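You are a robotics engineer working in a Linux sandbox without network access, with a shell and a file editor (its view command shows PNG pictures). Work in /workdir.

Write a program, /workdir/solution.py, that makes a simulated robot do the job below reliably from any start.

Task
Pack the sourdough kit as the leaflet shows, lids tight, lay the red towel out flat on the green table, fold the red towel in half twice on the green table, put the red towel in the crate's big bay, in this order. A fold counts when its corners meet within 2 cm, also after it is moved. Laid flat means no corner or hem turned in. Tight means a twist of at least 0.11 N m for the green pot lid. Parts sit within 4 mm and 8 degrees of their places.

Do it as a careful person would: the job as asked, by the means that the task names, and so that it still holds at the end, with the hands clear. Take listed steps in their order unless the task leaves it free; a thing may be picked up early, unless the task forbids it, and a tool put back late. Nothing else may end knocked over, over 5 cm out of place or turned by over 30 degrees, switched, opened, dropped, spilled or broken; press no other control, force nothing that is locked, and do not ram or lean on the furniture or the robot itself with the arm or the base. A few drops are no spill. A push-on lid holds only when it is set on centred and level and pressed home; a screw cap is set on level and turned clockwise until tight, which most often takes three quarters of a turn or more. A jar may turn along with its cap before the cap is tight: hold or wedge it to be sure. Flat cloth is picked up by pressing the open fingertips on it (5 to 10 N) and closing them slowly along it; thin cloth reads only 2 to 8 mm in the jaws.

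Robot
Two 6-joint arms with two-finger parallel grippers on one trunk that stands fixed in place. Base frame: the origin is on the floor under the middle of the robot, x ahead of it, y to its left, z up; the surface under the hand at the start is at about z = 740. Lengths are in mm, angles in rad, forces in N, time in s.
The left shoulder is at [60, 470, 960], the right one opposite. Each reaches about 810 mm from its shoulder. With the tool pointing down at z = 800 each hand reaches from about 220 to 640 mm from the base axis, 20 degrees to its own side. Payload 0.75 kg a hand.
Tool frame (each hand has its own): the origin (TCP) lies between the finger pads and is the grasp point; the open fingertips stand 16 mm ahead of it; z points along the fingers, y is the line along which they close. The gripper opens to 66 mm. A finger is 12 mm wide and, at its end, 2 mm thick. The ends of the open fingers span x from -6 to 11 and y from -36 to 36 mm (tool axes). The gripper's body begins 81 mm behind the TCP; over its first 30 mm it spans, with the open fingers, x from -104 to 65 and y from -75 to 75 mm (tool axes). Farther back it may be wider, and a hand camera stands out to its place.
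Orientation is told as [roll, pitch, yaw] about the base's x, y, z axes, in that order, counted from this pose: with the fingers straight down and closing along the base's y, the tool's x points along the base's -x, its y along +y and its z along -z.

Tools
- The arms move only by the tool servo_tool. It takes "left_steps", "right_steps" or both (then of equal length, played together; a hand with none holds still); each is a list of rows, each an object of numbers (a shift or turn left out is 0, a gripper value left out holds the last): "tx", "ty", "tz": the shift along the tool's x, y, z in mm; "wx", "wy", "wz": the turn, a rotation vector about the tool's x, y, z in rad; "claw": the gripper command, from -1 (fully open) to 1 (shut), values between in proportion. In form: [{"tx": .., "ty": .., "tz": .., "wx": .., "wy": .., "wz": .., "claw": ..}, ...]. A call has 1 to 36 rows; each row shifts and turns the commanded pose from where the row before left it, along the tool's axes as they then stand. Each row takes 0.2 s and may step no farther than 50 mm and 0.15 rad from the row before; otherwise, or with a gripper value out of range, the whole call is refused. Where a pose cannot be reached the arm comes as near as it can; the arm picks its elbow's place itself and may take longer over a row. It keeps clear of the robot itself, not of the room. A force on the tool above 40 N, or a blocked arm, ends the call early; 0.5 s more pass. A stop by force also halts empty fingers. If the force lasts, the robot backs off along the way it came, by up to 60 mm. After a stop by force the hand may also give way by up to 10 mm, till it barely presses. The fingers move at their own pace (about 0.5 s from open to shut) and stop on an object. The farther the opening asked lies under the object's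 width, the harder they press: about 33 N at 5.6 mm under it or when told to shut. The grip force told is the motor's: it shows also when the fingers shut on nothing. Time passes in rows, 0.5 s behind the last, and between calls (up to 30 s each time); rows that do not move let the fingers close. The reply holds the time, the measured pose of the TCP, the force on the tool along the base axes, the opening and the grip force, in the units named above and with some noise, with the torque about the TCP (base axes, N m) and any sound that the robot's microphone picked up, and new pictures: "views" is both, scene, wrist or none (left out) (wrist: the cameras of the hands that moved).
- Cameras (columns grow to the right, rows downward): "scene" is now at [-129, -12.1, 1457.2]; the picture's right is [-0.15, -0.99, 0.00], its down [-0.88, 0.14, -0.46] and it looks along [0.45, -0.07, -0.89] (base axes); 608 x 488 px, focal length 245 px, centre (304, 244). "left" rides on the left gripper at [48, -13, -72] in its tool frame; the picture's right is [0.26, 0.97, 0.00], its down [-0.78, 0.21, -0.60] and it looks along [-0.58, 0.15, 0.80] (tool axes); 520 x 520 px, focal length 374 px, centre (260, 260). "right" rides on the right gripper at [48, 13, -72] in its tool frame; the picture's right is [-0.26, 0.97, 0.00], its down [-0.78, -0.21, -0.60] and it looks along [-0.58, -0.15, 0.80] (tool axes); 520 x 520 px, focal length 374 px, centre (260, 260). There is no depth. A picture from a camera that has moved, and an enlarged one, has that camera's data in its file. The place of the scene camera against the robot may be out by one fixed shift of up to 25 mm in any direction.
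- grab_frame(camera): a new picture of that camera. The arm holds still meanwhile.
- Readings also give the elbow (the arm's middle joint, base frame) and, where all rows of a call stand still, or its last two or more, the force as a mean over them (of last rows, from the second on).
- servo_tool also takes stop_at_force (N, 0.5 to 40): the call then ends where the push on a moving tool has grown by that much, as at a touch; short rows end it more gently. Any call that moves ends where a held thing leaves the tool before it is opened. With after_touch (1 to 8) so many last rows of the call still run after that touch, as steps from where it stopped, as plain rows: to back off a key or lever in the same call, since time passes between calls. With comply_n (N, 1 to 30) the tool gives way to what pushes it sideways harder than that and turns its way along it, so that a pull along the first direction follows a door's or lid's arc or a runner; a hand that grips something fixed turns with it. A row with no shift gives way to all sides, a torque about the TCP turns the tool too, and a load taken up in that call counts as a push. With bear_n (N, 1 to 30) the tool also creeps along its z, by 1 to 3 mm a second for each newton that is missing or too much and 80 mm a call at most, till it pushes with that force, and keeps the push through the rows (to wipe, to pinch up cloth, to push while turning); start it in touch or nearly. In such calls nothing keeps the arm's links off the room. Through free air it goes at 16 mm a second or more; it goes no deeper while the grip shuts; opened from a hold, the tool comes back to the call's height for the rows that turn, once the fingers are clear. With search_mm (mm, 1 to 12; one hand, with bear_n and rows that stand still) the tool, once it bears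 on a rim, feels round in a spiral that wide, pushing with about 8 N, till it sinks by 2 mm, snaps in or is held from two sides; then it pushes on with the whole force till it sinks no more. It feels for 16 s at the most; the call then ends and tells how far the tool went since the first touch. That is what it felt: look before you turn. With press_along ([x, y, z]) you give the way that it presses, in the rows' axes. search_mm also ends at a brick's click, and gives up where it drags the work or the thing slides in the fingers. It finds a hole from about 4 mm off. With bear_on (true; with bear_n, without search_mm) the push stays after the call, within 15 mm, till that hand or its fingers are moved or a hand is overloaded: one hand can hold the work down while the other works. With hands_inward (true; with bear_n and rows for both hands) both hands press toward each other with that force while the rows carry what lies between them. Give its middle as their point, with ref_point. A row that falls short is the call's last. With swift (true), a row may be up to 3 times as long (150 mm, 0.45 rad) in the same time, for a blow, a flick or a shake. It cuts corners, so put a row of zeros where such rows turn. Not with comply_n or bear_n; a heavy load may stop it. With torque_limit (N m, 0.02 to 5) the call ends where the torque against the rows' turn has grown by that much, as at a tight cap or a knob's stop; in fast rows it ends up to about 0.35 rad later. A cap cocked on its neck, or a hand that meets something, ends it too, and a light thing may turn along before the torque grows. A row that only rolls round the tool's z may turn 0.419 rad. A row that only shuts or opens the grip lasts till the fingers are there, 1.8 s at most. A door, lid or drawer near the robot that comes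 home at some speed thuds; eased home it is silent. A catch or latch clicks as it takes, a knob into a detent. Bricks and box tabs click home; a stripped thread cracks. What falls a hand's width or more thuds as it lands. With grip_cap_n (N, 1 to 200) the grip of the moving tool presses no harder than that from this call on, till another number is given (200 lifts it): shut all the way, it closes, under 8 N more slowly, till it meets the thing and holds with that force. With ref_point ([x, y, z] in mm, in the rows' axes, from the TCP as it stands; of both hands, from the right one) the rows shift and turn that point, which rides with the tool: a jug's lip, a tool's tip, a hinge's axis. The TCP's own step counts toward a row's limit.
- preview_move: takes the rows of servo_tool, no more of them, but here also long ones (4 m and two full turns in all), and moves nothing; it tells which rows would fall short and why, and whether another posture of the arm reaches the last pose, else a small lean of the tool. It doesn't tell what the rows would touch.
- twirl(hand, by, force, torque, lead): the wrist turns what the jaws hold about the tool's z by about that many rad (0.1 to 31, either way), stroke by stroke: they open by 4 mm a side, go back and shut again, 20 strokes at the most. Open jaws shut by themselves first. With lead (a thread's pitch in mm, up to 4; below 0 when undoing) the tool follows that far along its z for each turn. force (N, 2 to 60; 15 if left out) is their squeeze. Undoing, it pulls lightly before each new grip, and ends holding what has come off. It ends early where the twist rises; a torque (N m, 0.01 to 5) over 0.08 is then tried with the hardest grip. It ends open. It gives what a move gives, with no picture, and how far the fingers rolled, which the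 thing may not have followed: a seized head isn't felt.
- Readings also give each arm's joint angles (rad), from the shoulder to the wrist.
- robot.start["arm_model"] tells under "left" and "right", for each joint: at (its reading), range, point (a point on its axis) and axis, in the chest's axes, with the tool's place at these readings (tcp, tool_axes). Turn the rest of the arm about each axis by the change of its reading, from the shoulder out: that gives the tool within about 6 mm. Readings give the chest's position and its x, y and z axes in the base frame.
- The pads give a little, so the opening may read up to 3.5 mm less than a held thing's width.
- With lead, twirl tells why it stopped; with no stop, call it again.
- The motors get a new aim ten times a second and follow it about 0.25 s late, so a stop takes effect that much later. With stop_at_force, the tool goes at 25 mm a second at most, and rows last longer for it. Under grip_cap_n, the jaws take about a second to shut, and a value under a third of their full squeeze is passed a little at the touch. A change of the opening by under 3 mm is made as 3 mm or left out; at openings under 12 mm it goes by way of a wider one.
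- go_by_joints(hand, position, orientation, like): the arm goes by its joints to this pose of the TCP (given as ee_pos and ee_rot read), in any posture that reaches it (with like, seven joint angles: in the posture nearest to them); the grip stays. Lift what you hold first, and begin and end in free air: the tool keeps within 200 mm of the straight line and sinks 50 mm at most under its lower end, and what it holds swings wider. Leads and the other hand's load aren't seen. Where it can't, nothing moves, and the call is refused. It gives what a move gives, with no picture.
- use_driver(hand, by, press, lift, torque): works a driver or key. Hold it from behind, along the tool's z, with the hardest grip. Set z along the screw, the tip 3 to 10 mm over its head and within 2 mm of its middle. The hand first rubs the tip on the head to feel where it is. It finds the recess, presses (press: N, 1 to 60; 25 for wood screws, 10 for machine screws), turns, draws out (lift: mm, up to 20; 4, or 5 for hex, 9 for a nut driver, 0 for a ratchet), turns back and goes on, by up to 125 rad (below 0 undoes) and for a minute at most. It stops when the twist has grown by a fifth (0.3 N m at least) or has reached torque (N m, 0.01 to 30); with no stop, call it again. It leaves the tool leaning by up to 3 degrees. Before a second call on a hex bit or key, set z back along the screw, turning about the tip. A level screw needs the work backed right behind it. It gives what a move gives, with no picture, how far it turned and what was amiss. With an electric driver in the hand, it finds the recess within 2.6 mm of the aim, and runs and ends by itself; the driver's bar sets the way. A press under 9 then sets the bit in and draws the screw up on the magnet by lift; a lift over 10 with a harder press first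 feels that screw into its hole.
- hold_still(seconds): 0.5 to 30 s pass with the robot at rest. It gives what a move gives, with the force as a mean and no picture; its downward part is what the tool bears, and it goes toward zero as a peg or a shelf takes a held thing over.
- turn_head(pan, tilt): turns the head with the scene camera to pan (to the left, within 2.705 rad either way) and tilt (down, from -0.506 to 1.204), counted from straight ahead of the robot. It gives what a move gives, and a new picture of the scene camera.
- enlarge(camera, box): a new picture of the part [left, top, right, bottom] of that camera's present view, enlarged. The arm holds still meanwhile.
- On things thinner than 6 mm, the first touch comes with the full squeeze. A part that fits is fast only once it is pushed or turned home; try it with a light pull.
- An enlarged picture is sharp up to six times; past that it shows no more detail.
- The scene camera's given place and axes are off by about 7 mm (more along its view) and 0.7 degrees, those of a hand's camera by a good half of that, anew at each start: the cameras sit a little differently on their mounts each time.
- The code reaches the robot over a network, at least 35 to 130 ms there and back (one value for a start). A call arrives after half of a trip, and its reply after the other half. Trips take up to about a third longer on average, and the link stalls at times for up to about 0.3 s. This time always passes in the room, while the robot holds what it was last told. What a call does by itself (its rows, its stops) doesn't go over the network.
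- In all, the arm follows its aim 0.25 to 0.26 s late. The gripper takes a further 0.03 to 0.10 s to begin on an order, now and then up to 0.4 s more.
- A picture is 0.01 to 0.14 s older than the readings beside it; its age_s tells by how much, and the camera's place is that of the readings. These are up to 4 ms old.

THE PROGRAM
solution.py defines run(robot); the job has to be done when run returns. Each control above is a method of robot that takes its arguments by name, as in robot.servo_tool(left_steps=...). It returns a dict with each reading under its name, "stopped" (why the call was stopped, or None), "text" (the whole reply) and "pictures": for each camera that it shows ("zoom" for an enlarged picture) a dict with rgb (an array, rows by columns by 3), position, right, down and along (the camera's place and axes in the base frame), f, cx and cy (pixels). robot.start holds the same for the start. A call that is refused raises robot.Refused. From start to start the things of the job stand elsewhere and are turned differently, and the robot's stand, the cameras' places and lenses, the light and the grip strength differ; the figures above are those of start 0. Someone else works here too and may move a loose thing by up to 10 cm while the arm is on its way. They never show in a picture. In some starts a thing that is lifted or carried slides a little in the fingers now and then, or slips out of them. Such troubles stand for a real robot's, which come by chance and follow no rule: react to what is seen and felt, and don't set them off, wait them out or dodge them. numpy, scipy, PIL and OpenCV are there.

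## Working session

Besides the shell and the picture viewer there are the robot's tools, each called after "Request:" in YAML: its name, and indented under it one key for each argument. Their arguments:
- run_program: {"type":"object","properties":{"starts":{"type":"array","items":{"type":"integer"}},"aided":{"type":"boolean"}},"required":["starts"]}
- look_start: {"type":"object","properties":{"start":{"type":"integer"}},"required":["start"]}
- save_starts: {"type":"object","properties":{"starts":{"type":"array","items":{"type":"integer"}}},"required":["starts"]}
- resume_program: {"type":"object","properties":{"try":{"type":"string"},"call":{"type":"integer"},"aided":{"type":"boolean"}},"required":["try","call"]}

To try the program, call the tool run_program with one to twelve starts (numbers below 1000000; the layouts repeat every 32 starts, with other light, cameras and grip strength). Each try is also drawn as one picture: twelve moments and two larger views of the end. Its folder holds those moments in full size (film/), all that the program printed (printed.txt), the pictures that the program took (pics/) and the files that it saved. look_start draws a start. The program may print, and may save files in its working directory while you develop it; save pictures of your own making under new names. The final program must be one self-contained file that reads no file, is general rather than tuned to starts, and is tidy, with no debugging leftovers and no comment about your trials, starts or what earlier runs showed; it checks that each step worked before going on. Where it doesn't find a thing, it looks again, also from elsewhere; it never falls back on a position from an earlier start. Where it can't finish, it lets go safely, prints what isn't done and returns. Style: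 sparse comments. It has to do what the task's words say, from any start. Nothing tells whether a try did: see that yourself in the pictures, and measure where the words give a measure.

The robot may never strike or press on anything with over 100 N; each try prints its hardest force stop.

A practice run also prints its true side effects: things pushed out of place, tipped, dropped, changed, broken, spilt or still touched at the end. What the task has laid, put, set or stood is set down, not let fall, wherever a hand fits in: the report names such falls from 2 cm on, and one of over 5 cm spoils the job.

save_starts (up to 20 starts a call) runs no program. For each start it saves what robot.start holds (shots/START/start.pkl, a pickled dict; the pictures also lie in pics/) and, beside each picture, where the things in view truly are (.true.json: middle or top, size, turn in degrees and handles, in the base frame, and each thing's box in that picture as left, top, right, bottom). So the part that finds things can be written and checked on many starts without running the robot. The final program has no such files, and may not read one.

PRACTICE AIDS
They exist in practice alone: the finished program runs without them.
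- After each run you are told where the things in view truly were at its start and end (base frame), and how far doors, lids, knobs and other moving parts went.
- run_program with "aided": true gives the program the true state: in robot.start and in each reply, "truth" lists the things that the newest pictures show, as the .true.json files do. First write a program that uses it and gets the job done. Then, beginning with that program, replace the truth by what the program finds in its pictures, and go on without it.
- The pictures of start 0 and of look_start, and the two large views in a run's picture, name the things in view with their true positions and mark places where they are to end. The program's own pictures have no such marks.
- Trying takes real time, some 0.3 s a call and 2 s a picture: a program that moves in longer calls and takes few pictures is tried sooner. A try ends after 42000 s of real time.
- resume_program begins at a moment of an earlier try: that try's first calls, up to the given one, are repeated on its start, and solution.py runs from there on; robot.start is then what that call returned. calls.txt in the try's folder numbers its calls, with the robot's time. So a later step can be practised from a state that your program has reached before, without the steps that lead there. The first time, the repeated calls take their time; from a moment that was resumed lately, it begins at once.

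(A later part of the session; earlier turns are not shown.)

```bash
cd /workdir && cat src/60_kit.py
```

```text
# ---------------------------------------------------------------- packing the kit

HALF_TURN = pose(R=spin(np.pi * Z))
CRATE_CORNERS = np.array([[-126, -195, 0], [126, -195, 0], [126, 195, 0], [-126, 195, 0.0]])
LEANS = np.array([0, 10, 20, 27, 34, 40, 46]) * DEG
HOLE_DEPTH = Crate.DECK - Crate.FLOOR


def holding(part, lean):
    """The pose of a round part in the tool frame when it is held at that lean."""
    height = 7 + 2 * np.sin(abs(lean)) if part.height < 20 else max(part.height - 20, 27.5)
    R = downward(0, lean)
    return inverse(pose(height * Z - R @ PAD, R))


def holding_blade(lean):
    """The same for the scraper, held by one end; below 0 the hand's camera is on top."""
    R = downward(np.pi * (lean < 0), lean * DEG)
    return inverse(pose([-28, 0, 46] - R @ PAD, R))


def dragged(C, point, by):
    """Where a crate at C comes to when it is dragged a short way by a point of it."""
    centre = carry(C, -30 * Y)
    lever = np.cross(Z, carry(C, point) - centre) / 160
    shift = np.linalg.solve(np.eye(3) + np.outer(lever, lever), by)
    return pose(centre + shift, spin(lever @ shift / 160 * Z)) @ pose(-centre) @ C


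class Packer:
    def __init__(self, rig, scene):
        self.rig, self.scene = rig, scene

    def seat(self, part):
        return self.scene.crate.T @ part.seat

    def relief(self, part):
        """What is in the way of the hand that moves this part."""
        return Relief(self.scene, part, *[pot for pot, lid in zip(self.scene.pots, self.scene.lids) if lid is part])

    def transfer(self, relief, arm, part, source, target):
        """The cost and the hold of the arm's best way to take the part from one place to the other."""
        best, leans = (np.inf, None), LEANS
        if target[2, 3] > TABLE + 1:
            leans = LEANS[:1] if part is self.scene.lids[0] else LEANS[:4]
        for lean in leans:
            hold, cost = holding(part, lean), 40 * lean
            for place, opening in ((target, part.width + 10), (source, part.width + 22)):
                if cost < best[0]:
                    cost += relief.best_pose(arm, place, hold, min(opening, OPEN))[0]
            best = min(best, (cost, hold), key=first)
        return best

    def free_spots(self, relief, room, count=40):
        """Free places on the table, those first that both arms reach best."""
        free = (relief.heights < TABLE + 1) & self.scene.on_table(GRID, 10)
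        space = ndimage.distance_transform_edt(free)[::4, ::4] * CELL
        spots, space = GRID[::4, ::4][space > room], space[space > room]
        beyond = [np.maximum(norm((spots - arm.shoulder)[:, :2], axis=1) - 570, 0) for arm in self.rig.arms]
        spots = spots[np.argsort(beyond[0] + 1.3 * beyond[1] - 2 * np.minimum(space, room + 25))]
        for _ in range(count):
            if len(spots):
                yield standing(spots[0])
                spots = spots[norm(spots - spots[0], axis=1) > 30]

    def next_hop(self, part):
        """The arm, the hold and the place (None for its seat) of the part's next move."""
        relief, right = self.relief(part), self.rig.right
        cost, hold = self.transfer(relief, right, part, part.T, self.seat(part))
        options = [(cost, right, hold, None)]
        for spot in self.free_spots(relief, part.radius + 14):
            if len(options) > 10 or cost < 45:
                break
            onward = self.transfer(relief, right, part, spot, self.seat(part))[0]
            if onward == np.inf:
                onward = norm((spot[:3, 3] - right.shoulder)[:2]) - 400
                if onward > norm((part.foot - right.shoulder)[:2]) - 440:
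                    continue
            for arm in self.rig.arms:
                effort, hold = self.transfer(relief, arm, part, part.T, spot)
                if hold is not None and norm(spot[:3, 3] - part.foot) > 30:
                    options.append((35 + effort + onward, arm, hold, spot))
        cost, arm, hold, spot = min(options, key=first)
        if hold is None:
            raise Trouble(f'no hand can take the {part.name}')
        log('hop', part.name, part.foot, arm.side, 'lean %.0f' % (180 - tilt(hold) / DEG), 'to', spot if spot is None else spot[:3, 3], 'cost %.0f' % cost)  #DBG
        return arm, hold, spot

    def take(self, arm, part, hold):
        is_blade = part is self.scene.scraper
        opening = min(part.width + 22, OPEN)
        self.rig.park([other for other in self.rig.arms if other is not arm])
        for _ in range(3):
            before = part.T
            T = Relief(self.scene, part).best_pose(arm, part.T, hold, opening, 2 if is_blade else 24)[1]
            if T is None:
                raise Trouble(f'the {part.name} cannot be reached')
            rise = part.top + 14 - carry(T, TIP)[2]
            arm.grip(opening)
            Relief(self.scene).travel({arm: shifted(T, rise * Z)})
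            if self.scene.sight(arm, part)[part] < 0.2:
                raise Trouble(f'the {part.name} is no longer where it was')
            T = part.T @ inverse(before) @ T if is_blade else shifted(T, part.foot - before[:3, 3])
            if norm(part.foot - before[:3, 3]) < 7:
                break
        else:
            raise Trouble(f'the {part.name} keeps moving')
        truth(part)  #DBG
        arm.go(shifted(T, (rise - 6) * Z), shifted(T, 14 * Z), speed=70)
        if arm.lower(T, stride=5, push=8) > 5:
            raise Trouble(f'the fingers do not pass the {part.name}')
        if arm.miss(T)[2] < -2.5:
            arm.go(T, speed=20, rest=1)
        log('taking', part.name, arm.miss(T))  #DBG
        self.clasp(arm, part)
        arm.go(shifted(T, 18 * Z), speed=50)
        arm.check_load()

    def clasp(self, arm, part):
        hold = inverse(arm.tool) @ part.T
        arm.grip(part.width + 9)
        arm.grip(0, 3)
        log('took', part.name, arm.width)  #DBG
        if not max(part.width - 6, 1) < arm.width < part.width + 3:
            raise Trouble(f'the fingers missed the {part.name}')
        if part is self.scene.scraper:
            across = hold[:3, 1]
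            hold = pose(R=spin(np.cross(across, np.sign(across[1]) * Y))) @ hold
        hold[1, 3] = 0
        arm.load, arm.hold = part, hold

    def release(self, arm, away=40 * Z):
        if arm.load:
            arm.load.T = arm.tool @ arm.hold
        arm.load = None
        arm.grip(min(arm.width + 11, OPEN), 2)
        arm.go(shifted(arm.tool, away), speed=120)

    def put_down(self, arm, spot):
        part = arm.load
        relief = Relief(self.scene, part)
        T = relief.best_pose(arm, spot, arm.hold, part.width + 8)[1]
        if T is None:
            raise Trouble(f'no room to set the {part.name} down')
        relief.travel({arm: shifted(T, 16 * Z)})
        self.scene.sight(arm)
        T = upright(T @ arm.hold, spot[:3, 3]) @ inverse(arm.hold)
        arm.go(shifted(T, 7 * Z), speed=50)
        arm.lower(shifted(T, -2 * Z), arm.hold[:3, 3], stride=4, push=5)
        log('put', part.name, arm.miss(T))  #DBG
        self.release(arm)
        truth(part)  #DBG
        part.T = standing(part.foot)

    def over_seat(self, arm, height):
        """Brings the held part over its seat and looks at both; returns the tool pose that seats it."""
        part, crate = arm.load, self.scene.crate
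        for _ in range(4):
            relief, before = self.relief(part), crate.T
            T = relief.best_pose(arm, self.seat(part), arm.hold, part.width + 8, 2 if part is self.scene.scraper else 24)[1]
            if T is None:
                raise Trouble(f'the seat of the {part.name} cannot be reached')
            if norm(arm.miss(T)[:2]) < 15:
                arm.go(shifted(arm.tool, (height - arm.miss(T)[2]) * Z), shifted(T, height * Z), speed=70, rest=2)
                arm.check_load()
            else:
                Relief(self.scene, part).travel({arm: shifted(T, height * Z)})
            if self.scene.sight(arm, crate)[crate] < 0.5:
                self.scene.follow_moved_crate()
            elif norm(self.seat(part)[:3, 3] - carry(before, part.seat[:3, 3])) < 8:
                truth(part)  #DBG
                return crate.T @ inverse(before) @ T
        raise Trouble('the crate keeps moving')

    def insert(self, arm):
        """Lowers the held pot, brush or lid into its seat."""
        part = arm.load
        depth = 11 if part in self.scene.lids else HOLE_DEPTH
        for attempt in range(6):
            T = self.over_seat(arm, depth + 22)
            T = upright(T @ arm.hold, self.seat(part)[:3, 3]) @ inverse(arm.hold)
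            goal = shifted(T, 1.1 * (attempt > 1) * heading(2.5 * attempt) - 2 * Z)
            arm.go(shifted(goal, (depth + 15) * Z), speed=50)
            left = arm.lower(goal, arm.hold[:3, 3], push=5.5, gate=depth + 2) - 2
            log('inserted', part.name, attempt, '%.1f' % left)  #DBG
            seated(self, part)  #DBG
            arm.check_load()
            if left < depth - 4:
                return
        raise Trouble(f'the {part.name} does not go into its seat')

    def push(self, arm, forces):
        """Presses down ever harder till a lid snaps on; tells whether it did."""
        start = arm.aim = arm.tool
        for force in forces:
            if 'snap' in self.rig.sounds or not arm.press(force, start):
                break
            log('  press', force, arm.miss(start), self.rig.reply['right_ft_force'])  #DBG
            if arm.miss(start)[2] < -5:
                break
        arm.press(0, arm.tool)
        return 'snap' in self.rig.sounds

    def press_lid(self, arm):
        """Presses the lid home, first as it is held, then with the shut fingertips."""
        part = arm.load
        snapped = self.push(arm, (8, 14, 20))
        seated(self, part)  #DBG
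        self.release(arm, 32 * Z)
        if not snapped:
            arm.grip(0)
            T = shifted(arm.tool, carry(self.seat(part), part.height * Z) - carry(arm.tool, TIP))
            arm.go(shifted(T, 12 * Z), speed=50)
            arm.lower(T, push=4)
            snapped = self.push(arm, (14, 20, 25, 30, 34))
            seated(self, part)  #DBG
            arm.go(shifted(T, 40 * Z), speed=120)
        if not snapped:
            raise Trouble(f'the {part.name} does not snap on')

    def screw_lid(self, arm):
        """Turns the lid on, bearing down so that the pot stays put."""
        part = arm.load
        for stroke in range(3):
            start = arm.aim = arm.tool
            arm.press(12 + 3 * stroke, start)
            tight = False
            while arm.angles[5] < 2.3 and not tight:
                r = arm.roll(0.42)
                t = DBG['truth']  #DBG
                log('  turn %.2f' % arm.angles[5], arm.miss(start, 0 * Z), r['right_ft_force'], r['right_ft_torque'][2], '%.0f' % (1000 * (backward(arm.shoulder, arm.command) - arm.angles)[5]), [(t[n]['yaw'], t[n]['foot_top_z'][0], t[n]['tilt']) for n in ('green pot lid', 'starter pot') if n in t])  #DBG
                tight = abs(r['right_ft_torque'][2]) > 0.5
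            arm.aim = arm.tool
            arm.press(0, arm.tool)
            if tight or stroke == 2:
                break
            arm.grip(OPEN)
            T = upright(arm.tool @ arm.hold, self.seat(part)[:3, 3] + 2 * Z) @ inverse(arm.hold)
            arm.go(shifted(arm.tool, 20 * Z), speed=80)
            arm.roll(-2.6 - arm.angles[5], 0.35)
            T = downward(bearing(-arm.tool[:3, 0]))
            T = pose(self.seat(part)[:3, 3] + 9 * Z - T @ (1, 0, PAD[2]), T)
            arm.go(shifted(T, 14 * Z), speed=60)
            arm.lower(T, stride=4)
            log('  regrasp', arm.miss(T))  #DBG
            arm.grip(0, 3)
        seated(self, part)  #DBG
        self.release(arm)

    def blade_hold(self, arm, place):
        relief = Relief(self.scene, self.scene.scraper)
        return min(((relief.best_pose(arm, place, hold, 26, 2)[0], hold) for hold in map(holding_blade, (43, -38))), key=first)

    def pass_scraper(self):
        """The left hand takes the scraper by one end and passes it to the right."""
        scene, left, right = self.scene, self.rig.left, self.rig.right
        part = scene.scraper
        relief = Relief(scene, part)
        holds = self.blade_hold(left, part.T)[1], self.blade_hold(right, self.seat(part))[1]
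        self.take(left, part, holds[0])
        place = standing((390, 0), np.pi / 2, TABLE)
        place[2, 3] += max(relief.depths(carry(place, next(part.corners())))[-1] + 25, 80)
        relief.travel({left: min((place @ turn @ inverse(left.hold) for turn in (pose(), HALF_TURN)), key=lambda T: T[1, 2])})
        scene.check_blade(left)
        T = max((part.T @ turn @ inverse(holds[1]) for turn in (pose(), HALF_TURN)), key=lambda T: T[1, 2])
        right.grip(34)
        relief.travel({right: T @ pose(-70 * Z)})
        left.check_load()
        right.go(T @ pose(-25 * Z), speed=70)
        right.go(T, speed=40, rest=1)
        log('handover', right.miss(T))  #DBG
        part.T = left.tool @ left.hold
        self.clasp(right, part)
        self.release(left, -70 * left.tool[:3, 2])
        scene.check_blade(right)
        self.rig.park([left])

    def slot_in(self, arm):
        """Sets the scraper into the slot at a slant, the corner under the fingers first."""
        part = arm.load
        for aside in (0, 0, 1, -1, 0, 1.8, -1.8, .5, -.5, 0):
            self.over_seat(arm, HOLE_DEPTH + 30)
            self.scene.check_blade(arm)
            seat = self.seat(part)
            T = (seat if seat[:3, 0] @ part.T[:3, 0] > 0 else seat @ HALF_TURN) @ inverse(arm.hold)
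            ahead = unit(T[:3, 2] * (1, 1, 0))
            across = np.cross(ahead, Z)
            corner = seat[:3, 3] - 40 * ahead
            point = carry(inverse(T), corner)
            slanted = pose(corner, spin(9 * DEG * across) @ T[:3, :3]) @ pose(-point)
            goal = shifted(slanted, 3 * ahead + aside * across + (HOLE_DEPTH - 5) * Z)
            arm.go(shifted(goal, 20 * Z), speed=50)
            left = arm.lower(goal, point, gate=5)
            log('corner', aside, '%.1f' % left)  #DBG
            if left < 2 and arm.lower(shifted(slanted, 1.5 * Z), point) < 3:
                arm.go(shifted(T, 2 * Z), speed=20, touching=True)
                return
            seated(self, part)  #DBG
        raise Trouble('the scraper does not go into its slot')

    def reach_gap(self, C):
        """How far the holes of a crate at C lie outside the right arm's easy reach."""
        holes = norm((carry(C, [(x, y, 0) for x, y, _ in Crate.HOLES]) - self.rig.right.shoulder)[:, :2], axis=1)
        return max(holes[0] - 555, holes.max() - 580, 290 - holes.min(), 0)

    def shortfall(self, C):
        """The same, and how nearly the slot points at the shoulder, which would leave the wrist straight."""
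        askew = abs(C[:3, 1] @ heading(self.rig.right.radial(carry(C, Crate.SLOT))))
        return self.reach_gap(C) + 120 * max(0.55 - askew, 0) * (self.scene.scraper not in self.scene.packed)

    def crate_is_handy(self):
        scraper = self.scene.scraper
        return self.reach_gap(self.scene.crate.T) < 12 and (
            scraper in self.scene.packed or self.blade_hold(self.rig.right, self.seat(scraper))[0] < 32)

    def plan_drag(self, shortfall, overhang):
        """The tool poses of the drag by a wall that best makes up the crate's shortfall."""
        scene, arm = self.scene, self.rig.right
        relief, whole = Relief(scene, scene.crate, *scene.packed), Relief(scene, scene.crate)
        rim = np.vstack([line(a, b, Z, 10)[:, 0] for a, b in zip(CRATE_CORNERS, np.roll(CRATE_CORNERS, 1, 0))])
        walls = [(x, 192.5, 0) for x in (-85, -40, 0, 40, 85)] + [(x, y, 90) for x in (-123.5, 123.5) for y in (-30, 20, 90, 155)]
        room = max(relief.depths(carry(scene.crate.T, rim) + Z)[1], 0)
        options = []
        for (x, y, yaw), half in itertools.product(walls, (0, 180)):
            grasp = pose((x, y, 26), downward((yaw + half) * DEG)) @ pose(-PAD)
            effort = whole.cost(arm, scene.crate.T @ grasp, hand_points(34))
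            for way in map(heading, np.arange(0, 360, 20) * DEG) if effort < np.inf else ():
                C, path = scene.crate.T, [scene.crate.T @ grasp]
                for distance in range(15, 230, 15):
                    C = dragged(C, (x, y, 0), 15 * way)
                    path = path + [C @ grasp]
                    if (not scene.on_table(carry(C, CRATE_CORNERS), (-overhang / 2, -overhang)).all() or arm.strain(path[-1]) > 0.8
                            or relief.depths(carry(C, rim) + Z)[1] > room):
                        break
                    pushed = way @ unit(carry(C, -30 * Y) - path[-1][:3, 3])
                    options.append((effort / 2 + distance * (1.3 + 0.3 * pushed) + 6 * shortfall(dragged(C, (x, y, 0), -12 * way)), path))
        if not options:
            raise Trouble('the crate cannot be drawn nearer')
        return min(options, key=first)[1]

    def drag_crate(self, shortfall, overhang=24):
        scene, arm, crate = self.scene, self.rig.right, self.scene.crate
        path, before = self.plan_drag(shortfall, overhang), crate.T
        log('drag', path[0][:3, 3], tw(gap(path[0], path[-1])), shortfall(crate.T), shortfall(path[-1] @ inverse(path[0]) @ crate.T), 'crate to', (path[-1] @ inverse(path[0]) @ crate.T)[:3, 3])  #DBG
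        arm.grip(34)
        Relief(scene).travel({arm: shifted(path[0], 40 * Z)})
        if scene.sight(arm, crate)[crate] < 0.3 or norm(crate.foot - before[:3, 3]) > 10:
            raise Trouble('the crate is no longer where it was')
        path = [crate.T @ inverse(before) @ T for T in path]
        arm.go(shifted(path[0], 12 * Z), speed=70)
        if arm.lower(path[0], stride=5, push=8) > 6:
            raise Trouble('the fingers do not pass the wall of the crate')
        arm.grip(0, 3)
        self.rig.follow({arm: path + [shifted(path[-1], (path[-1] - path[-2])[:3, 3] / 3)]}, touching=True)
        log('drawn', arm.miss(path[-1]), arm.width, self.rig.reply['right_ft_force'])  #DBG
        arm.go(arm.tool, touching=True)
        arm.grip(20)
        self.release(arm)

    def place_crate(self, shortfall):
        for tolerance in range(18, 44, 2):
            if shortfall(self.scene.crate.T) < tolerance:
                return
            try:
                self.drag_crate(shortfall, 130)
            except Trouble as trouble:
                log('TROUBLE', trouble)  #DBG
                self.let_go()
            self.scene.survey()
            truth(self.scene.crate)  #DBG
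        raise Trouble('the crate does not go where it is needed')

    def push_crate_aside(self):
        """Makes room for the towel, but keeps the crate within reach."""
        self.place_crate(lambda C: max(carry(C, CRATE_CORNERS)[:, 1].max() + 210, 0)
                         + max(norm((carry(C, Crate.BAY) - self.rig.right.shoulder)[:2]) - 560, 0))

    def fetch_crate(self):
        """Brings the bay where both hands reach it, with the pots to its right or behind it."""
        goals = [carry(standing((395 + 1.2 * slant, -168), (quarter + slant) * DEG), CRATE_CORNERS - Crate.BAY * Y)
                 for quarter in (0, 90) for slant in range(4, 25, 2)]
        leaflet = morph(self.scene.leaflet > 0, cv2.MORPH_DILATE, 8)
        goals = np.array([goal for goal in goals if not footprint(goal)[leaflet].any()] or goals[:1])
        self.place_crate(lambda C: norm(goals - carry(C, CRATE_CORNERS), axis=(1, 2)).min() / 2)

    def advance(self, part):
        """Takes the part to its seat, by way of the table where one hand cannot do it."""
        arm = self.rig.right
        if part is self.scene.scraper:
            self.pass_scraper()
            self.slot_in(arm)
        else:
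            for _ in range(4):
                arm, hold, spot = self.next_hop(part)
                self.take(arm, part, hold)
                if spot is None:
                    break
                self.put_down(arm, spot)
            else:
                raise Trouble(f'the {part.name} cannot be brought to its seat')
            self.rig.sounds = ''
            self.insert(arm)
        if part is self.scene.lids[0]:
            self.screw_lid(arm)
        elif part in self.scene.lids:
            self.press_lid(arm)
        else:
            self.release(arm)
        log('DONE', part.name)  #DBG
        seated(self, part)  #DBG
        self.scene.packed.append(part)
        self.scene.follow_crate()

    def let_go(self):
        """Sets down whatever the hands hold, and lifts them clear."""
        for arm in self.rig.arms:
            if arm.load:
                relief = Relief(self.scene, arm.load)
                spots = [(relief.best_pose(arm, spot, arm.hold, arm.load.width + 8)[0], spot)
                         for spot in self.free_spots(relief, arm.load.radius + 14)]
                with contextlib.suppress(Trouble, ValueError):
                    self.put_down(arm, min(spots, key=first)[1])
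            if arm.load or arm.tool[2, 3] < 860:
                self.release(arm)

    def pack(self):
        scene, drags = self.scene, 0
        for _ in range(len(scene.parts) + 20):
            try:
                waiting = [part for part in scene.parts if part not in scene.packed]
                if not waiting:
                    return
                if drags < 5 and not self.crate_is_handy():
                    drags += 1
                    self.drag_crate(self.shortfall)
                elif waiting[0].T is None:
                    raise Trouble(f'the {waiting[0].name} is not in view')
                else:
                    self.advance(waiting[0])
            except Trouble as trouble:
                log('TROUBLE', trouble)  #DBG
                truth(waiting[0], True)  #DBG
                self.let_go()
            scene.survey()
            truth(scene.crate)  #DBG
```

```bash
cd /workdir && cat dev/dbg.py dev/x1.py dev/x3.py dev/x9.py dev/mock.py build.py ck.py
```

```text
def draw(view, things, others=(), scale=1):
    I = cv2.resize(np.uint8(view.rgb[..., ::-1] * (0.6 + 0.4 * view.clear[..., None])), None, fx=scale, fy=scale, interpolation=cv2.INTER_CUBIC)
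    for t in things:
        if t.T is None: continue
        P, u, n = trace(view, t, others)
        if len(P) < 2: continue
        o, s = probe(view, t.tint, u, n, 2)
        for a, oo, ss in zip(u, o, s):
            cv2.circle(I, tuple(int(x) for x in ((a + .5) * scale - .5) * 16), 14, (255, 255, 0) if ss > .3 and abs(oo) < 1.5 else (0, 0, 255), -1, cv2.LINE_AA, 4)
    return I


import sys as _sys, pickle as _pickle, time as _time, os as _os
np.set_printoptions(precision=1, suppress=True, linewidth=220)
DBG = {'n': 0, 'truth': {}, 't': 0, 'out': None, 'log': None, 'offline': False, 't0': _time.time()}
TRUE_NAMES = {'crate': 'sourdough kit crate', 'green pot': 'starter pot', 'yellow pot': 'flour pot', 'purple pot': 'seed pot', 'blue pot': 'salt pot', 'brush': 'round flour brush',
              'scraper': 'small bowl scraper', 'green lid': 'green pot lid', 'yellow lid': 'yellow pot lid', 'purple lid': 'purple pot lid', 'blue lid': 'blue pot lid'}
def tw(g): return g * [1, 1, 1, 1 / DEG, 1 / DEG, 1 / DEG]
def log(*a):
    if DBG['offline']: return print(*a)
    if DBG['out'] is None: DBG['out'] = open('out.txt', 'w', buffering=1)
    print(f"{DBG['n']} {DBG['t']:.0f}s", *a, file=DBG['out'])
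def record(name, k, r):
    DBG['n'] += 1; DBG['t'] = r.get('time_s', DBG['t'])
    for t in r.get('truth') or []: DBG['truth'][t['name']] = t
    if DBG['offline']: return
    if DBG['log'] is None: DBG['log'] = open('log.pkl', 'wb')
    _pickle.dump((name, k, {a: b for a, b in r.items() if a != 'pictures'}, _time.time() - DBG['t0']), DBG['log']); DBG['log'].flush()
    odd = {a: b for a, b in r.items() if not a.startswith(('left_', 'right_', 'chest', 'head')) and 'joints allow' not in a and 'times; it has' not in a and a != 'taken' and not a.startswith(('stops so', 'stopped in')) and a not in ('pictures', 'text', 'truth', 'time_s') and b is not None}
    if odd: log('  !', name, odd)
def show(tag, view, things=(), others=()):
    if not DBG['offline']: cv2.imwrite(f"d{DBG['n']:04d}_{tag}.jpg", draw(view, things, others))
def truth(thing, raw=False):
    t = DBG['truth'].get(TRUE_NAMES.get(thing.name, thing.name))
    if raw: return log('  RAW', t)
    if t and thing.T is not None:
        log('  TRUE', thing.name, t['centre'], 'tilt', t['tilt'], 'yaw', t['yaw'], 'est-true', thing.middle - t['centre'] - DBG.get('gauge', 0), 'tilt %.1f' % (tilt(thing.T) / DEG), 'yaw %.1f' % (bearing(thing.T[:3, 0]) / DEG), {k: v for k, v in t.items() if k not in ('name', 'centre', 'size', 'yaw', 'tilt', 'foot_top_z')})
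def gauge(scene):
    t = DBG['truth'].get('green table')
    if t: DBG['gauge'] = scene.table.foot - t['top']; log('gauge', DBG['gauge'])
def seated(packer, part):
    t = DBG['truth'].get(TRUE_NAMES.get(part.name, part.name)); c = DBG['truth'].get('sourdough kit crate')
    if t and c:
        C = standing(c['centre'], bearing(packer.scene.crate.T[:3, 0]))
        log('  SEAT', part.name, np.array(t['centre']) - carry(C @ part.seat, part.height / 2 * Z), 'tilt', t['tilt'], 'yaw', t['yaw'], 'z', t['foot_top_z'], 'crate', c['centre'][:2], c['yaw'], 'F', packer.rig.reply['right_ft_force'])
def snap(rig, tag, cams=()):
    if DBG['offline']: return
    u = rig.head.project(np.array([470, 60, 830.]))
    rgb = rig.call('enlarge', camera='scene', box=[u[0] - 115, u[1] - 92, u[0] + 115, u[1] + 92])['pictures']['zoom']['rgb']
    cv2.imwrite(f"s{DBG['n']:04d}_{tag}.jpg", np.asarray(rgb)[..., ::-1])
    cloth(tag)
    for c in cams:
        cv2.imwrite(f"s{DBG['n']:04d}_{tag}_{c}.jpg", np.asarray(rig.call('grab_frame', camera=c)['pictures'][c]['rgb'])[..., ::-1])
def cloth(tag=''):
    t = DBG['truth'].get('red towel')
    if t: log('  CLOTH', tag, np.int32(t['own_corners']).tolist(), t['lies_open'], t['top_z'], {k: v for k, v in t.items() if k not in ('name', 'centre', 'corners', 'own_corners', 'lies_open', 'top_z', 'box')})
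def show_outline(view, o):
    if DBG['offline']: return
    I = np.uint8(view.rgb[..., ::-1]).copy()
    for p in view.project(o.points[::3]): cv2.circle(I, tuple(map(int, p)), 1, (255, 255, 0), -1)
    for t in o.tips:
        a, b = view.project(np.array([t.point, t.point + 25 * t.out]))
        cv2.line(I, tuple(map(int, a)), tuple(map(int, b)), (0, 255, 255), 2); cv2.putText(I, '%.0f' % (t.angle / DEG), tuple(map(int, b)), 0, .7, (0, 255, 255), 2)
        if t.hem is not None: cv2.line(I, tuple(map(int, a)), tuple(map(int, view.project(t.point + 45 * t.hem))), (255, 0, 0), 3)
    I = cv2.copyMakeBorder(I, 0, 0, 0, max(660 - I.shape[1], 0), 0)
    x = int(np.clip(view.project(o.points).mean(0)[0] - 330, 0, I.shape[1] - 660))
    cv2.imwrite(f"s{DBG['n']:04d}_look.jpg", I[:, x:x + 660])
    log('  look', 'area %.3f flaw %.1f' % (o.area, o.flaw()), o.sides, np.int32(o.corners[:, :2]).tolist(), [(np.int32(t.point[:2]).tolist(), int(t.angle / DEG)) for t in o.tips]); cloth()
    _pickle.dump((cv2.imencode('.png', np.uint8(view.rgb + .5))[1], view.T, view.f, view.centre + .5, DBG['truth'].get('red towel'), DBG.get('gauge')), open(f"v{DBG['n']:04d}.pkl", 'wb'))
def checkpoint(scene, tag, **more):
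    rig = scene.rig
    st = dict(arms=[{k: v for k, v in vars(a).items() if k not in ('rig', 'load')} for a in rig.arms], head=(rig.head.T, rig.head.f, rig.head.centre + .5, rig.head.size),
              things={t.name: t.T for t in [scene.table, scene.crate, scene.rest] + scene.parts}, packed=[t.name for t in scene.packed], towel=scene.towel, leaflet=scene.leaflet, more=more, gauge=DBG.get('gauge', 0))
    _pickle.dump(st, open(f"ck_{DBG['n']:04d}_{tag}.pkl", 'wb')); log('CHECKPOINT', tag)
def restore(robot):
    import base64, zlib
    S = _pickle.loads(zlib.decompress(base64.b64decode(STATE)))
    now = robot.hold_still(seconds=0.5)['time_s']; st = S[min(S, key=lambda t: abs(t + 0.7 - now))]; log('RESUME', st['more']['name'], now)
    rig = Rig.__new__(Rig); rig.robot, rig.reply, rig.sounds = robot, robot.start, ''
    rig.arms = rig.left, rig.right = Arm.__new__(Arm), Arm.__new__(Arm)
    for a, d in zip(rig.arms, st['arms']): vars(a).update(d, rig=rig, load=None)
    T, f, c, size = st['head']; rig.head = View(np.zeros((size[1], size[0], 3)), T, f, c)
    rig.call('hold_still', seconds=0.5)
    s = Scene(rig)
    for t in [s.table, s.crate, s.rest] + s.parts: t.T = st['things'][t.name]
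    s.packed = [t for t in s.parts if t.name in st['packed']]; s.towel, s.leaflet = st['towel'], st['leaflet']; DBG['gauge'] = st['gauge']
    return rig, s, st['more']
def run(robot):
    rig = Rig(robot); s = Scene(rig)
    s.survey(); gauge(s)
    s.calibrate()
    p = Packer(rig, s)
    p.pack()
    log('END', [t.name for t in s.packed])
def dump(rig, s):
    spots = {a: [np.array([x, a.sign * y, 0]) for x in (-40, 25, 90) for y in (90, 155, 220)] + [np.array([90, a.sign * 30, 0])] * 3 for a in rig.arms}
    for part in s.parts + [s.rest]:
        if part.T is None or part.foot[1] > 440: continue
        relief = Relief(s, part); opening = min(part.width + 24, OPEN); best = (np.inf, None, None)
        for arm in rig.arms:
            for lean in LEANS:
                R = downward(0, lean); hold = inverse(pose(max(part.height - 18, 9 if part.is_round else 13) * Z - R @ PAD, R))
                c, T = relief.best_pose(arm, part.T, hold, opening, 24 if part.is_round else 2)
                best = min(best, (c + 40 * lean, arm, T), key=first)
        c, arm, T = best
        if T is None: log('cannot dump', part.name); continue
        rig.park([a for a in rig.arms if a is not arm])
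        arm.grip(opening)
        try:
            Relief(s).travel({arm: shifted(T, 40 * Z)}, 0); arm.go(T, speed=90); arm.grip(0)
            P = spots[arm].pop(0) + (836 + T[2, 3] - part.foot[2]) * Z; part.T = None
            G = pose(P, downward(arm.radial(P)))
            arm.go(shifted(T, 180 * Z), shifted(G, 80 * Z), G, speed=240); arm.grip(min(arm.width + 14, OPEN)); arm.go(shifted(G, 80 * Z))
        except Trouble as e: log('dump', e)
    rig.park()
def crowding(C): return max(carry(C, CRATE_CORNERS)[:, 1].max() + 165, 0) + max(norm((carry(C, Crate.BAY) - (60, -470, 0))[:2]) - 590, 0)
def prepare(robot):
    rig = Rig(robot); s = Scene(rig)
    s.survey(); gauge(s)
    s.calibrate()
    p = Packer(rig, s)
    dump(rig, s)
    for _ in range(3):
        if crowding(s.crate.T) < 35: break
        try: p.drag_crate(crowding, 85)
        except Trouble as e: log('TROUBLE', e); p.let_go()
        rig.park(); s.find_crate(s.overview()); truth(s.crate)
    checkpoint(s, 'clear')
    return rig, s
ROUNDS = 11
def next_slant():
    SLANTS.append(SLANTS.pop(0)); log('SLANT', SLANTS[-1]); checkpoint(SCENE, 'hem'); return SLANTS[-1]
def again(f, ends, way, length):
    snap(f.rig, 'laidA')
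    f.move({a: e - 60 * way + (length + 45) * Z for a, e in ends.items()}, {a: e - (length + 15) * way + (length + 30) * Z for a, e in ends.items()}, rest=4, speed=150)
    snap(f.rig, 'hung')
    f.move(*[{a: e - b * way + z * Z for a, e in ends.items()} for b, z in ((length + 12, length + 5), (length - 35, length - 30), (15, 26), (0, 14))], speed=90)
    snap(f.rig, 'laidB')
def towel(rig, s):
    global SLANTS, OFFSETS, SCENE
    k = int(s.crate.foot[0] * 10); SCENE = s
    SLANTS = list(np.roll([0, 90, 45], k % 3)); OFFSETS = 0, 0, (-8, 6)[k % 2]
    f = Folder(rig, s); log('origin', f.origin, SLANTS, OFFSETS)
    try:
        f.flatten(); checkpoint(s, 'flat')
        f.fold_lengthwise(); checkpoint(s, 'fold1')
        f.fold_across(); checkpoint(s, 'fold2')
        f.stow(); Outline(rig.overview(carry(s.crate.T, CRATE_CORNERS), 1040), TABLE + 12); truth(s.crate)
    except Trouble as e: log('TROUBLE', e)
def run(robot):
    towel(*(restore(robot)[:2] if 'STATE' in globals() else prepare(robot)))
ROUNDS = 30
def run(robot):
    rig, s, more = restore(robot); f = Folder(rig, s); p = Packer(rig, s)
    s.pots, s.lids, s.packed = [], [], [s.scraper, s.brush]
    try:
        f.flatten()
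        f.fold_lengthwise(); checkpoint(s, 'fold1')
        f.fold_across(); checkpoint(s, 'fold2')
        if DBG['offline']: s.crate.T = standing((410, -228), 0.1)
        else: s.survey(); p.fetch_crate(); checkpoint(s, 'fetched')
        f.stow()
    except Trouble as e: log('TROUBLE', e)
# crude towel mock: catches Python errors and reach problems.  usage: mock.py ckfile [seed]
exec(open('/workdir/dev/lib.py').read())
import base64,zlib
class Mock:
    class Refused(Exception): pass
    def __init__(s,st,seed):
        s.cmd={a['side']:a['command'].copy() for a in st['arms']}; s.w={'left':66.,'right':66.}; s.pin={}; s.t=0; s.rig=None
        n,m=13,15; s.U=np.stack(np.meshgrid(np.linspace(0,SHORT,n),np.linspace(0,LONG,m),indexing='ij'),-1).reshape(-1,2); I=np.arange(n*m).reshape(n,m)
        s.Q=np.stack([I[:-1,:-1],I[1:,:-1],I[1:,1:],I[:-1,1:]],-1).reshape(-1,4); s.E=[]
        for p in (0,1): s.E+=[(I[p:-1:2].ravel(),I[p+1::2].ravel(),1),(I[:,p:-1:2].ravel(),I[:,p+1::2].ravel(),1),(I[p:-1:2,:-1].ravel(),I[p+1::2,1:].ravel(),.5),(I[p:-1:2,1:].ravel(),I[p+1::2,:-1].ravel(),.5)]
        r=np.random.default_rng(seed); P=s.U-s.U.mean(0)
        for k in range(3*(seed>0)):
            h=heading(r.uniform(0,7))[:2]; d=(P-P.mean(0))@h-r.uniform(10,50); P=P-2*np.maximum(d,0)[:,None]*h
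        s.P=np.c_[P-P.mean(0)+(450,40),np.full(len(P),741.)]; s.start=s.reply()
    def tip(s,h):
        a=getattr(s.rig,h); return carry(a.true(backward(a.shoulder,s.read[h]),a.errors),TIP)
    def reply(s):
        s.read={}
        for h,T in s.cmd.items():
            sh=np.array([60,470 if h=='left' else -470,960.]); q=backward(sh,T); s.read[h]=forward(sh,q+2.9*weight_moments(q)/1000)[0]
            if norm(wrist(T)-sh)>612: print('  OUT OF REACH',h,T[:3,3],norm(wrist(T)-sh))
            if s.rig: s.read[h]=shifted(s.read[h],max(742-s.tip(h)[2],0)*Z)
        if len(s.pin)==2:
            d=s.tip('left')-s.tip('right'); e=max(norm(d)-norm(s.U[s.pin['left']]-s.U[s.pin['right']]),0)/2*unit(d)
            s.read={'left':shifted(s.read['left'],-e),'right':shifted(s.read['right'],e)}
        r={'stopped':None,'time_s':s.t,'pictures':{}}
        for h,T in s.read.items(): r.update({h+'_ee_pos':T[:3,3],h+'_ee_rot':Rotation.from_matrix(T[:3,:3]@downward(0).T).as_euler('xyz'),h+'_grip_width':s.w[h],h+'_ft_force':[0,0,0],h+'_ft_torque':[0,0,0]})
        return r
    def hold_still(s,seconds): return s.reply()
    def servo_tool(s,left_steps=(),right_steps=(),**k):
        assert 0<max(len(left_steps),len(right_steps))<=36 and (not left_steps or not right_steps or len(left_steps)==len(right_steps))
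        for rows in itertools.zip_longest(left_steps,right_steps,fillvalue={}):
            old={h:s.tip(h) for h in s.cmd}; s.t+=.2
            for h,row in zip(('left','right'),rows):
                s.cmd[h]=s.cmd[h]@nudged(pose(),np.array([row.get(x,0) for x in ROW_KEYS],float))
                if 'claw' in row:
                    assert abs(row['claw'])<=1; s.w[h]=(1-row['claw'])*33
                    if s.w[h]>8: s.pin.pop(h,None)
                    elif s.w[h]<1:
                        d=norm(s.P-old[h],axis=1)
                        if d.min()<24: s.pin[h]=d.argmin(); s.w[h]=2.5
            s.reply(); new={h:s.tip(h) for h in s.cmd}
            for f in np.linspace(0,1,13)[1:] if s.pin else ():
                P0=s.P.copy(); s.P[:,2]-=4
                for _ in range(4):
                    for a,b,k in s.E:
                        d=s.P[b]-s.P[a]; l=norm(d,axis=1)[:,None]+1e-6; c=d*(1-norm(s.U[b]-s.U[a],axis=1)[:,None]/l)*k/2; s.P[a]+=c; s.P[b]-=c
                    low=s.P[:,2]<741.5; s.P[low]+=.3*(P0[low]-s.P[low])*(1,1,0)
                    for h,i in s.pin.items():
                        p=old[h]+f*(new[h]-old[h]); d=s.P-p; s.P=p+d*np.minimum(norm(s.U-s.U[i],axis=1)/(norm(d,axis=1)+1e-6),1)[:,None]
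                    s.P[:,2]=np.maximum(s.P[:,2],741)
        s.t+=.6
        return s.reply()
    def enlarge(s,camera,box):
        H=s.rig.head; k=H.size[0]/(box[2]-box[0]); c=(H.centre+.5-box[:2])*k; I=np.zeros((488,608,3),np.uint8); I[:]=80,105,89
        d=(s.P-H.eye)@H.T[:3,:3]; u=d[:,:2]/d[:,2:]*H.f*k+c-.5
        for q in s.Q: cv2.fillConvexPoly(I,cv2.convexHull(np.int32(u[q]*8)),(150,55,45),8,3)
        return {'pictures':{'zoom':{'rgb':I,'f':H.f*k,'cx':c[0],'cy':c[1]}}}
st=pickle.load(open(sys.argv[1],'rb')); st['more']['name']='mock'; STATE=base64.b64encode(zlib.compress(pickle.dumps({0:st})))
exec(open(sys.argv[3]).read()); snap=checkpoint=lambda *a,**k:None
def show_outline(v,o): print("  look %.2f %.0f"%(o.area,o.flaw()),o.sides,np.int32(o.corners[:,:2]).tolist())
Outline.stripe_depths=lambda s,a,b:np.full(14,34.)
robot=Mock(st,int(sys.argv[2])); _restore=restore
def restore(robot):
    r=_restore(robot); robot.rig=r[0]; return r
run(robot); print('time',robot.t)
import sys,glob,re
# build.py [final] [extra files...]
args=sys.argv[1:]; final='final' in args; extra=[a for a in args if a.endswith('.py')]
out=next((a[2:] for a in args if a.startswith('o=')),'solution.py')
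parts=[open(f).read().rstrip('\n') for f in sorted(glob.glob('/workdir/src/*.py'))]
s='\n\n\n'.join(parts)+'\n'
if final: s=''.join(l for l in s.splitlines(True) if '#DBG' not in l)
else: s+='\n\n'+open('/workdir/dev/dbg.py').read()+''.join('\n\n'+open(f).read() for f in extra)
open(out,'w').write(s); compile(s,out,'exec')
# ck.py rundir:call ... : states after those calls of the tries' own logs, keyed by the robot's time
import sys,zlib,base64
exec(open('/workdir/dev/lib.py').read())
S={}
for arg in sys.argv[1:]:
    d,n=arg.split(':'); n=int(n)
    f=max(f for f in glob.glob(f'runs/{d}/ck_*.pkl') if int(os.path.basename(f)[3:7])<=n); n0=int(os.path.basename(f)[3:7])
    st=pickle.load(open(f,'rb')); L=list(stream(d))
    for name,k,r,_ in L[n0:n]:
        for a in st['arms']:
            rows=k.get(a['side']+'_steps',[])
            for row in rows: a['command']=a['command']@nudged(pose(),np.array([row.get(x,0) for x in ROW_KEYS],float))
            if rows and ('bear_n' in k or r['stopped']): a['command']=reading(r,a['side']); a['bias']=np.zeros(6)
    t=[r['time_s'] for _,_,r,_ in L[:n] if 'time_s' in r][-1]; st['more']['name']=arg; S[t]=st; print(arg,t)
open('/workdir/dev/state.py','w').write('STATE = %r\n'%base64.b64encode(zlib.compress(pickle.dumps(S))))
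```

```bash
cd /workdir && ls runs/025_start10/*.jpg && cat runs/025_start10/out.txt | cut -c1-260 && cat strip.py
```

```text
runs/025_start10/d0056_survey.jpg
runs/025_start10/d0059_right.jpg
runs/025_start10/d0076_survey.jpg
runs/025_start10/d0080_right.jpg
runs/025_start10/d0097_survey.jpg
runs/025_start10/s0003_look.jpg
runs/025_start10/s0005_look.jpg
runs/025_start10/s0014_hung.jpg
runs/025_start10/s0017_look.jpg
runs/025_start10/s0019_laid.jpg
runs/025_start10/s0025_look.jpg
runs/025_start10/s0027_look.jpg
runs/025_start10/s0036_hung.jpg
runs/025_start10/s0039_look.jpg
runs/025_start10/s0044_laid.jpg
runs/025_start10/s0050_look.jpg
runs/025_start10/s0099_look.jpg
0 0s RESUME 021_start10:172 312.6
3 314s   look area 1.012 flaw 6.5 [396.3 358.1 392.7 353.7] [[268, -134], [626, -133], [622, 259], [268, 262]] [([618, 256], 96), ([270, 263], 85), ([266, -135], 86), ([622, -129], 101)]
3 314s   CLOTH  [[264, -130, 741], [616, -122, 746], [618, 262, 741], [266, 267, 746]] 1.0 757.0 {}
5 314s   look area 1.011 flaw 6.6 [396.2 358.1 392.7 353.6] [[268, -134], [626, -133], [622, 259], [268, 262]] [([620, 254], 97), ([270, 263], 85), ([267, -136], 84), ([622, -130], 101)]
5 314s   CLOTH  [[264, -130, 741], [616, -122, 746], [618, 262, 741], [266, 267, 746]] 1.0 757.0 {}
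10 325s pinch left [324.6 248.1 742. ] lean 0 [-10.1   0.1  -1. ] 5.8 50.0
10 325s pinch right [ 324.2 -120.1  742. ] lean 0 [-10.6   1.7  -0.9] 6.0 50.0
12 328s   moved True [('left', array([ 0.3,  0.1, -0.3]), 2.5, 0, [0.6, -0.6, -4.0]), ('right', array([-0.7, -0.2, -1.2]), 2.2, 0, [-0.1, 0.7, -3.7])]
13 331s   moved True [('left', array([0.8, 0.6, 0.7]), 2.2, 0, [5.7, -3.2, 1.9]), ('right', array([ 0.4,  0. , -0.1]), 2.2, 0, [5.9, 13.1, 4.5])]
14 331s   CLOTH hung [[229, -46, 1040], [252, -39, 744], [394, 312, 747], [368, 328, 1038]] 0.07 1065.0 {}
15 334s   moved True [('left', array([-0.6, -0.6,  1.7]), 2.2, 4, [-13.1, 5.0, -1.1]), ('right', array([0.4, 0.2, 0. ]), 2.2, 0, [-10.1, -7.8, -0.9])]
17 334s   look area 1.028 flaw 71.7 [386.4 410.7 452.1 274.5] [[233, -48], [621, -181], [715, 260], [441, 277]] [([764, 288], 105), ([411, 304], 98), ([291, 11], 139), ([302, -62], 123), ([607, -168], 78), ([775, 268], 122)]
17 334s   CLOTH  [[455, -127, 864], [325, -41, 741], [409, 311, 741], [596, 244, 862]] 0.63 890.0 {}
17 334s half [[407.1719438786164, 307.1317283651225], [286.79622734790365, -11.198614623873222]] [ 6.  12.9] [33 33 32 34 34 34 34 34 34 34 35 34 33 34] off [-28.2  38.7   3. ]
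18 338s   moved True [('left', array([0.6, 1.4, 0.2]), 2.2, 0, [2.2, -1.3, -3.7]), ('right', array([0.1, 1.6, 0.8]), 2.2, 0, [-0.7, -0.1, 2.8])]
19 338s   CLOTH laid [[319, -48, 746], [340, -39, 741], [391, 324, 741], [459, 322, 743]] 0.5 771.0 {}
21 341s   smoothed [('left', array([-22.1,   8.8,   0.5]), 49.0), ('right', array([-16.8,   7. ,   0.3]), 48.5)]
25 348s   look area 0.518 flaw 25.0 [379.1 175.4 408.9 196.1] [[251, -26], [411, -96], [543, 290], [353, 338]] [([539, 293], 81), ([429, 329], 139), ([352, 329], 100), ([277, -46], 119), ([411, -88], 92)]
25 348s   CLOTH  [[277, -30, 746], [300, -22, 741], [352, 337, 741], [405, 337, 741]] 0.51 770.0 {}
25 348s fold1 [33 33 32 34 33 34 33 37 38 42 44 44 47 36]
25 348s CHECKPOINT fold1
27 348s   look area 0.518 flaw 25.3 [379.1 175.4 408.6 196. ] [[251, -26], [411, -96], [543, 289], [353, 338]] [([539, 293], 81), ([429, 328], 138), ([352, 329], 99), ([276, -45], 119), ([410, -89], 93)]
27 348s   CLOTH  [[277, -30, 746], [300, -22, 741], [352, 337, 741], [405, 337, 741]] 0.51 770.0 {}
31 359s   ! servo_tool {'left hand out of reach, approached as far as the arm can': "row 6 (row 6: the arm would meet the robot's body; short by 9.0 mm and 0.017 rad)"}
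32 360s pinch left [287.2  21.3 742. ] lean 25 [-1.  -3.2  0.7] 2.2 50.0
32 360s pinch right [422.1 -38.  742. ] lean 21 [-2.3 -1.9  1.5] 2.2 50.0
34 364s   moved True [('left', array([-0. ,  3.4, -0.4]), 2.2, 21, [0.0, -0.6, -4.6]), ('right', array([-3.1,  2.7,  2.6]), 2.2, 29, [11.1, 10.8, 0.8])]
35 369s   moved True [('left', array([-0.8,  5.7, -3.4]), 2.2, 16, [3.6, -3.1, 2.3]), ('right', array([-3.6, -0.4,  0.8]), 2.0, 30, [1.4, 3.7, -1.0])]
36 369s   CLOTH hung [[174, 218, 1085], [207, 219, 1051], [215, 254, 754], [231, 208, 744]] 0.1 1114.0 {}
37 373s   moved True [('left', array([-2.4,  2.4, -2.2]), 2.2, 16, [-6.5, 2.2, 0.4]), ('right', array([-2.1,  0.7,  2.9]), 2.0, 36, [-11.3, -10.7, -0.6])]
39 373s   look area 0.592 flaw 11.4 [185.9 429.8 209.8 405.4] [[225, 44], [654, 81], [626, 289], [225, 230]] [([637, 258], 136), ([623, 291], 118), ([224, 235], 106), ([224, 55], 91), ([651, 88], 88)]
39 373s   CLOTH  [[439, 215, 884], [461, 216, 856], [234, 249, 716], [238, 214, 710]] 0.33 919.0 {}
39 373s half [[225.55875952436992, 244.2991658170263], [225.41143213205433, 55.68572206652249]] [8.1 0.7] [ 0 45 44  0  0  0  0  0  0  0  0  0  0  0] off [-57.5  10.    3. ]
41 385s   ! servo_tool {'left hand out of reach, approached as far as the arm can': "row 15 (row 15: the arm would meet the robot's body; short by 1.0 mm and 0.105 rad)"}
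41 385s   moved False [('left', array([  1.5, -10.1,   4.1]), 2.2, 40, [1.7, -2.6, 2.2]), ('right', array([-0.5,  2.4,  6.4]), 2.0, 30, [0.9, 2.6, 2.3])]
43 386s   ! servo_tool {'left hand out of reach, approached as far as the arm can': "row 1 (row 1: the arm would meet the robot's body; short by 5.0 mm and 0.052 rad)"}
44 386s   CLOTH laid [[291, 205, 763], [276, 194, 767], [232, 226, 669], [243, 196, 675]] 0.22 789.0 {}
45 387s   ! servo_tool {'left hand out of reach, approached as far as the arm can': "row 1 (row 1: the arm would meet the robot's body; short by 6.0 mm and 0.052 rad)"}
46 388s   ! servo_tool {'left hand out of reach, approached as far as the arm can': "row 1 (row 1: the arm would meet the robot's body; short by 5.0 mm and 0.0 rad)"}
46 388s   smoothed [('left', array([ 0.6, -8.9, 17.3]), 12.2), ('right', array([ 0.7,  5.1, 20. ]), 12.0)]
50 396s   look area 0.240 flaw 27.0 [168.2 209.9 214.3 164.3] [[223, 42], [422, 106], [354, 309], [223, 210]] [([380, 256], 129), ([345, 285], 93), ([222, 235], 118), ([222, 45], 74), ([412, 103], 99)]
50 396s   CLOTH  [[329, 237, 765], [268, 203, 772], [232, 227, 665], [241, 196, 672]] 0.23 780.0 {}
50 396s CHECKPOINT fold2
56 396s drag [ 467.4 -481.2  777.7] [-111.9  194.4    0.    -0.    -0.   -38.7] 239.2308175303602 34.90718699082596 crate to [ 473.7 -246.8  740. ]
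59 404s   sight right [-0.   0.2 -0.1  0.   0.   0. ] chi 0.2 held 0.00 {'crate': 0.7, 'table': 0.7}
61 406s      lower [-1.1  1.   7.3] 0.3
62 407s      lower [-0.3  1.3  1.7] 0.0
63 408s      lower [1.1 1.3 0.1] 0.6
65 413s drawn [0.4 0.4 0.4] 5.8 [1.9, -0.5, -5.1]
76 422s   TRUE crate [471.0, -242.0, 758.0] tilt 0 yaw 26.0 est-true [ 1.4 -1.3 -0. ] tilt 0.0 yaw 25.7 {}
76 422s drag [ 316.5 -111.4  777.7] [-22.4  38.9   0.    0.    0.   -2. ] 35.84481104464111 9.220787683688306 crate to [ 446.8 -215.8  740. ]
80 431s   sight right [ 0.1  0.1  0.2  0.  -0.   0. ] chi 0.2 held 0.00 {'crate': 0.9}
82 434s      lower [-0.2  0.9  7.2] 0.6
83 434s      lower [-0.2  0.7  2.5] 0.9
84 435s      lower [-0.8  0.2 -0.6] 0.7
86 438s drawn [ 8.  -4.5 -0.9] 5.8 [-1.1, -9.2, 0.1]
97 448s   TRUE crate [447.0, -214.0, 758.0] tilt 0 yaw 23.0 est-true [ 1.5 -0.7 -0. ] tilt 0.0 yaw 22.7 {}
97 448s CHECKPOINT fetched
99 448s   look area 0.240 flaw 26.7 [169.1 209.5 213.4 163.7] [[223, 42], [422, 106], [354, 308], [223, 211]] [([380, 256], 130), ([345, 285], 92), ([222, 234], 118), ([222, 45], 74), ([412, 104], 100)]
99 448s   CLOTH  [[329, 237, 765], [268, 203, 772], [232, 227, 665], [241, 196, 672]] 0.23 780.0 {}
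103 464s   ! servo_tool {'left hand out of reach, approached as far as the arm can': "row 36 (row 36: the arm would meet the robot's body; short by 2.0 mm and 0.105 rad)"}
104 465s   ! servo_tool {'left hand out of reach, approached as far as the arm can': "row 1 (row 1: the arm would meet the robot's body; short by 2.0 mm and 0.052 rad)"}
105 467s pinch left [283.3 197.6 742. ] lean 43 [-9.2  5.4 50.5] 0.0 50.0
105 467s pinch right [283.2  56.5 742. ] lean 29 [-4.   0.9 51.8] 0.0 50.0
106 468s   ! servo_tool {'left hand out of reach, approached as far as the arm can': "row 5 (row 5: the arm would meet the robot's body; short by 2.0 mm and 0.105 rad)"}
107 469s   ! servo_tool {'left hand out of reach, approached as far as the arm can': "row 1 (row 1: the arm would meet the robot's body; short by 2.0 mm and 0.052 rad)"}
108 471s   ! servo_tool {'left hand out of reach, approached as far as the arm can': "row 1 (row 1: the arm would meet the robot's body; short by 5.0 mm and 0.0 rad)"}
108 471s   smoothed [('left', array([-8.4,  4.3, 46.3]), 12.0), ('right', array([ 0.7, 16.3, 59.5]), 12.0)]
110 479s TROUBLE the fingers miss the towel
import sys,cv2,numpy as np,os
# strip.py cols width files...
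cols,w=int(sys.argv[1]),int(sys.argv[2]); h=int(w*.78); T=[]
for f in sys.argv[3:]:
    I=cv2.imread(f); k=min(w/I.shape[1],h/I.shape[0]); I=cv2.resize(I,None,fx=k,fy=k,interpolation=cv2.INTER_AREA)[:h,:w]
    I=cv2.copyMakeBorder(I,0,h-I.shape[0],0,w-I.shape[1],0); cv2.putText(I,f.split('start')[-1][:-4].replace('/s0',' '),(2,12),0,.42,(255,255,255),1); T.append(I)
T+=[0*T[0]]*(-len(T)%cols)
cv2.imwrite('/workdir/v/a.png',np.vstack([np.hstack(T[i:i+cols]) for i in range(0,len(T),cols)]))
```

```bash
cd /workdir && python3 strip.py 3 520 runs/025_start10/s0005_look.jpg runs/025_start10/s0014_hung.jpg runs/025_start10/s0017_look.jpg runs/025_start10/s0019_laid.jpg runs/025_start10/s0025_look.jpg runs/025_start10/s0039_look.jpg
```

```text
(no output)
```

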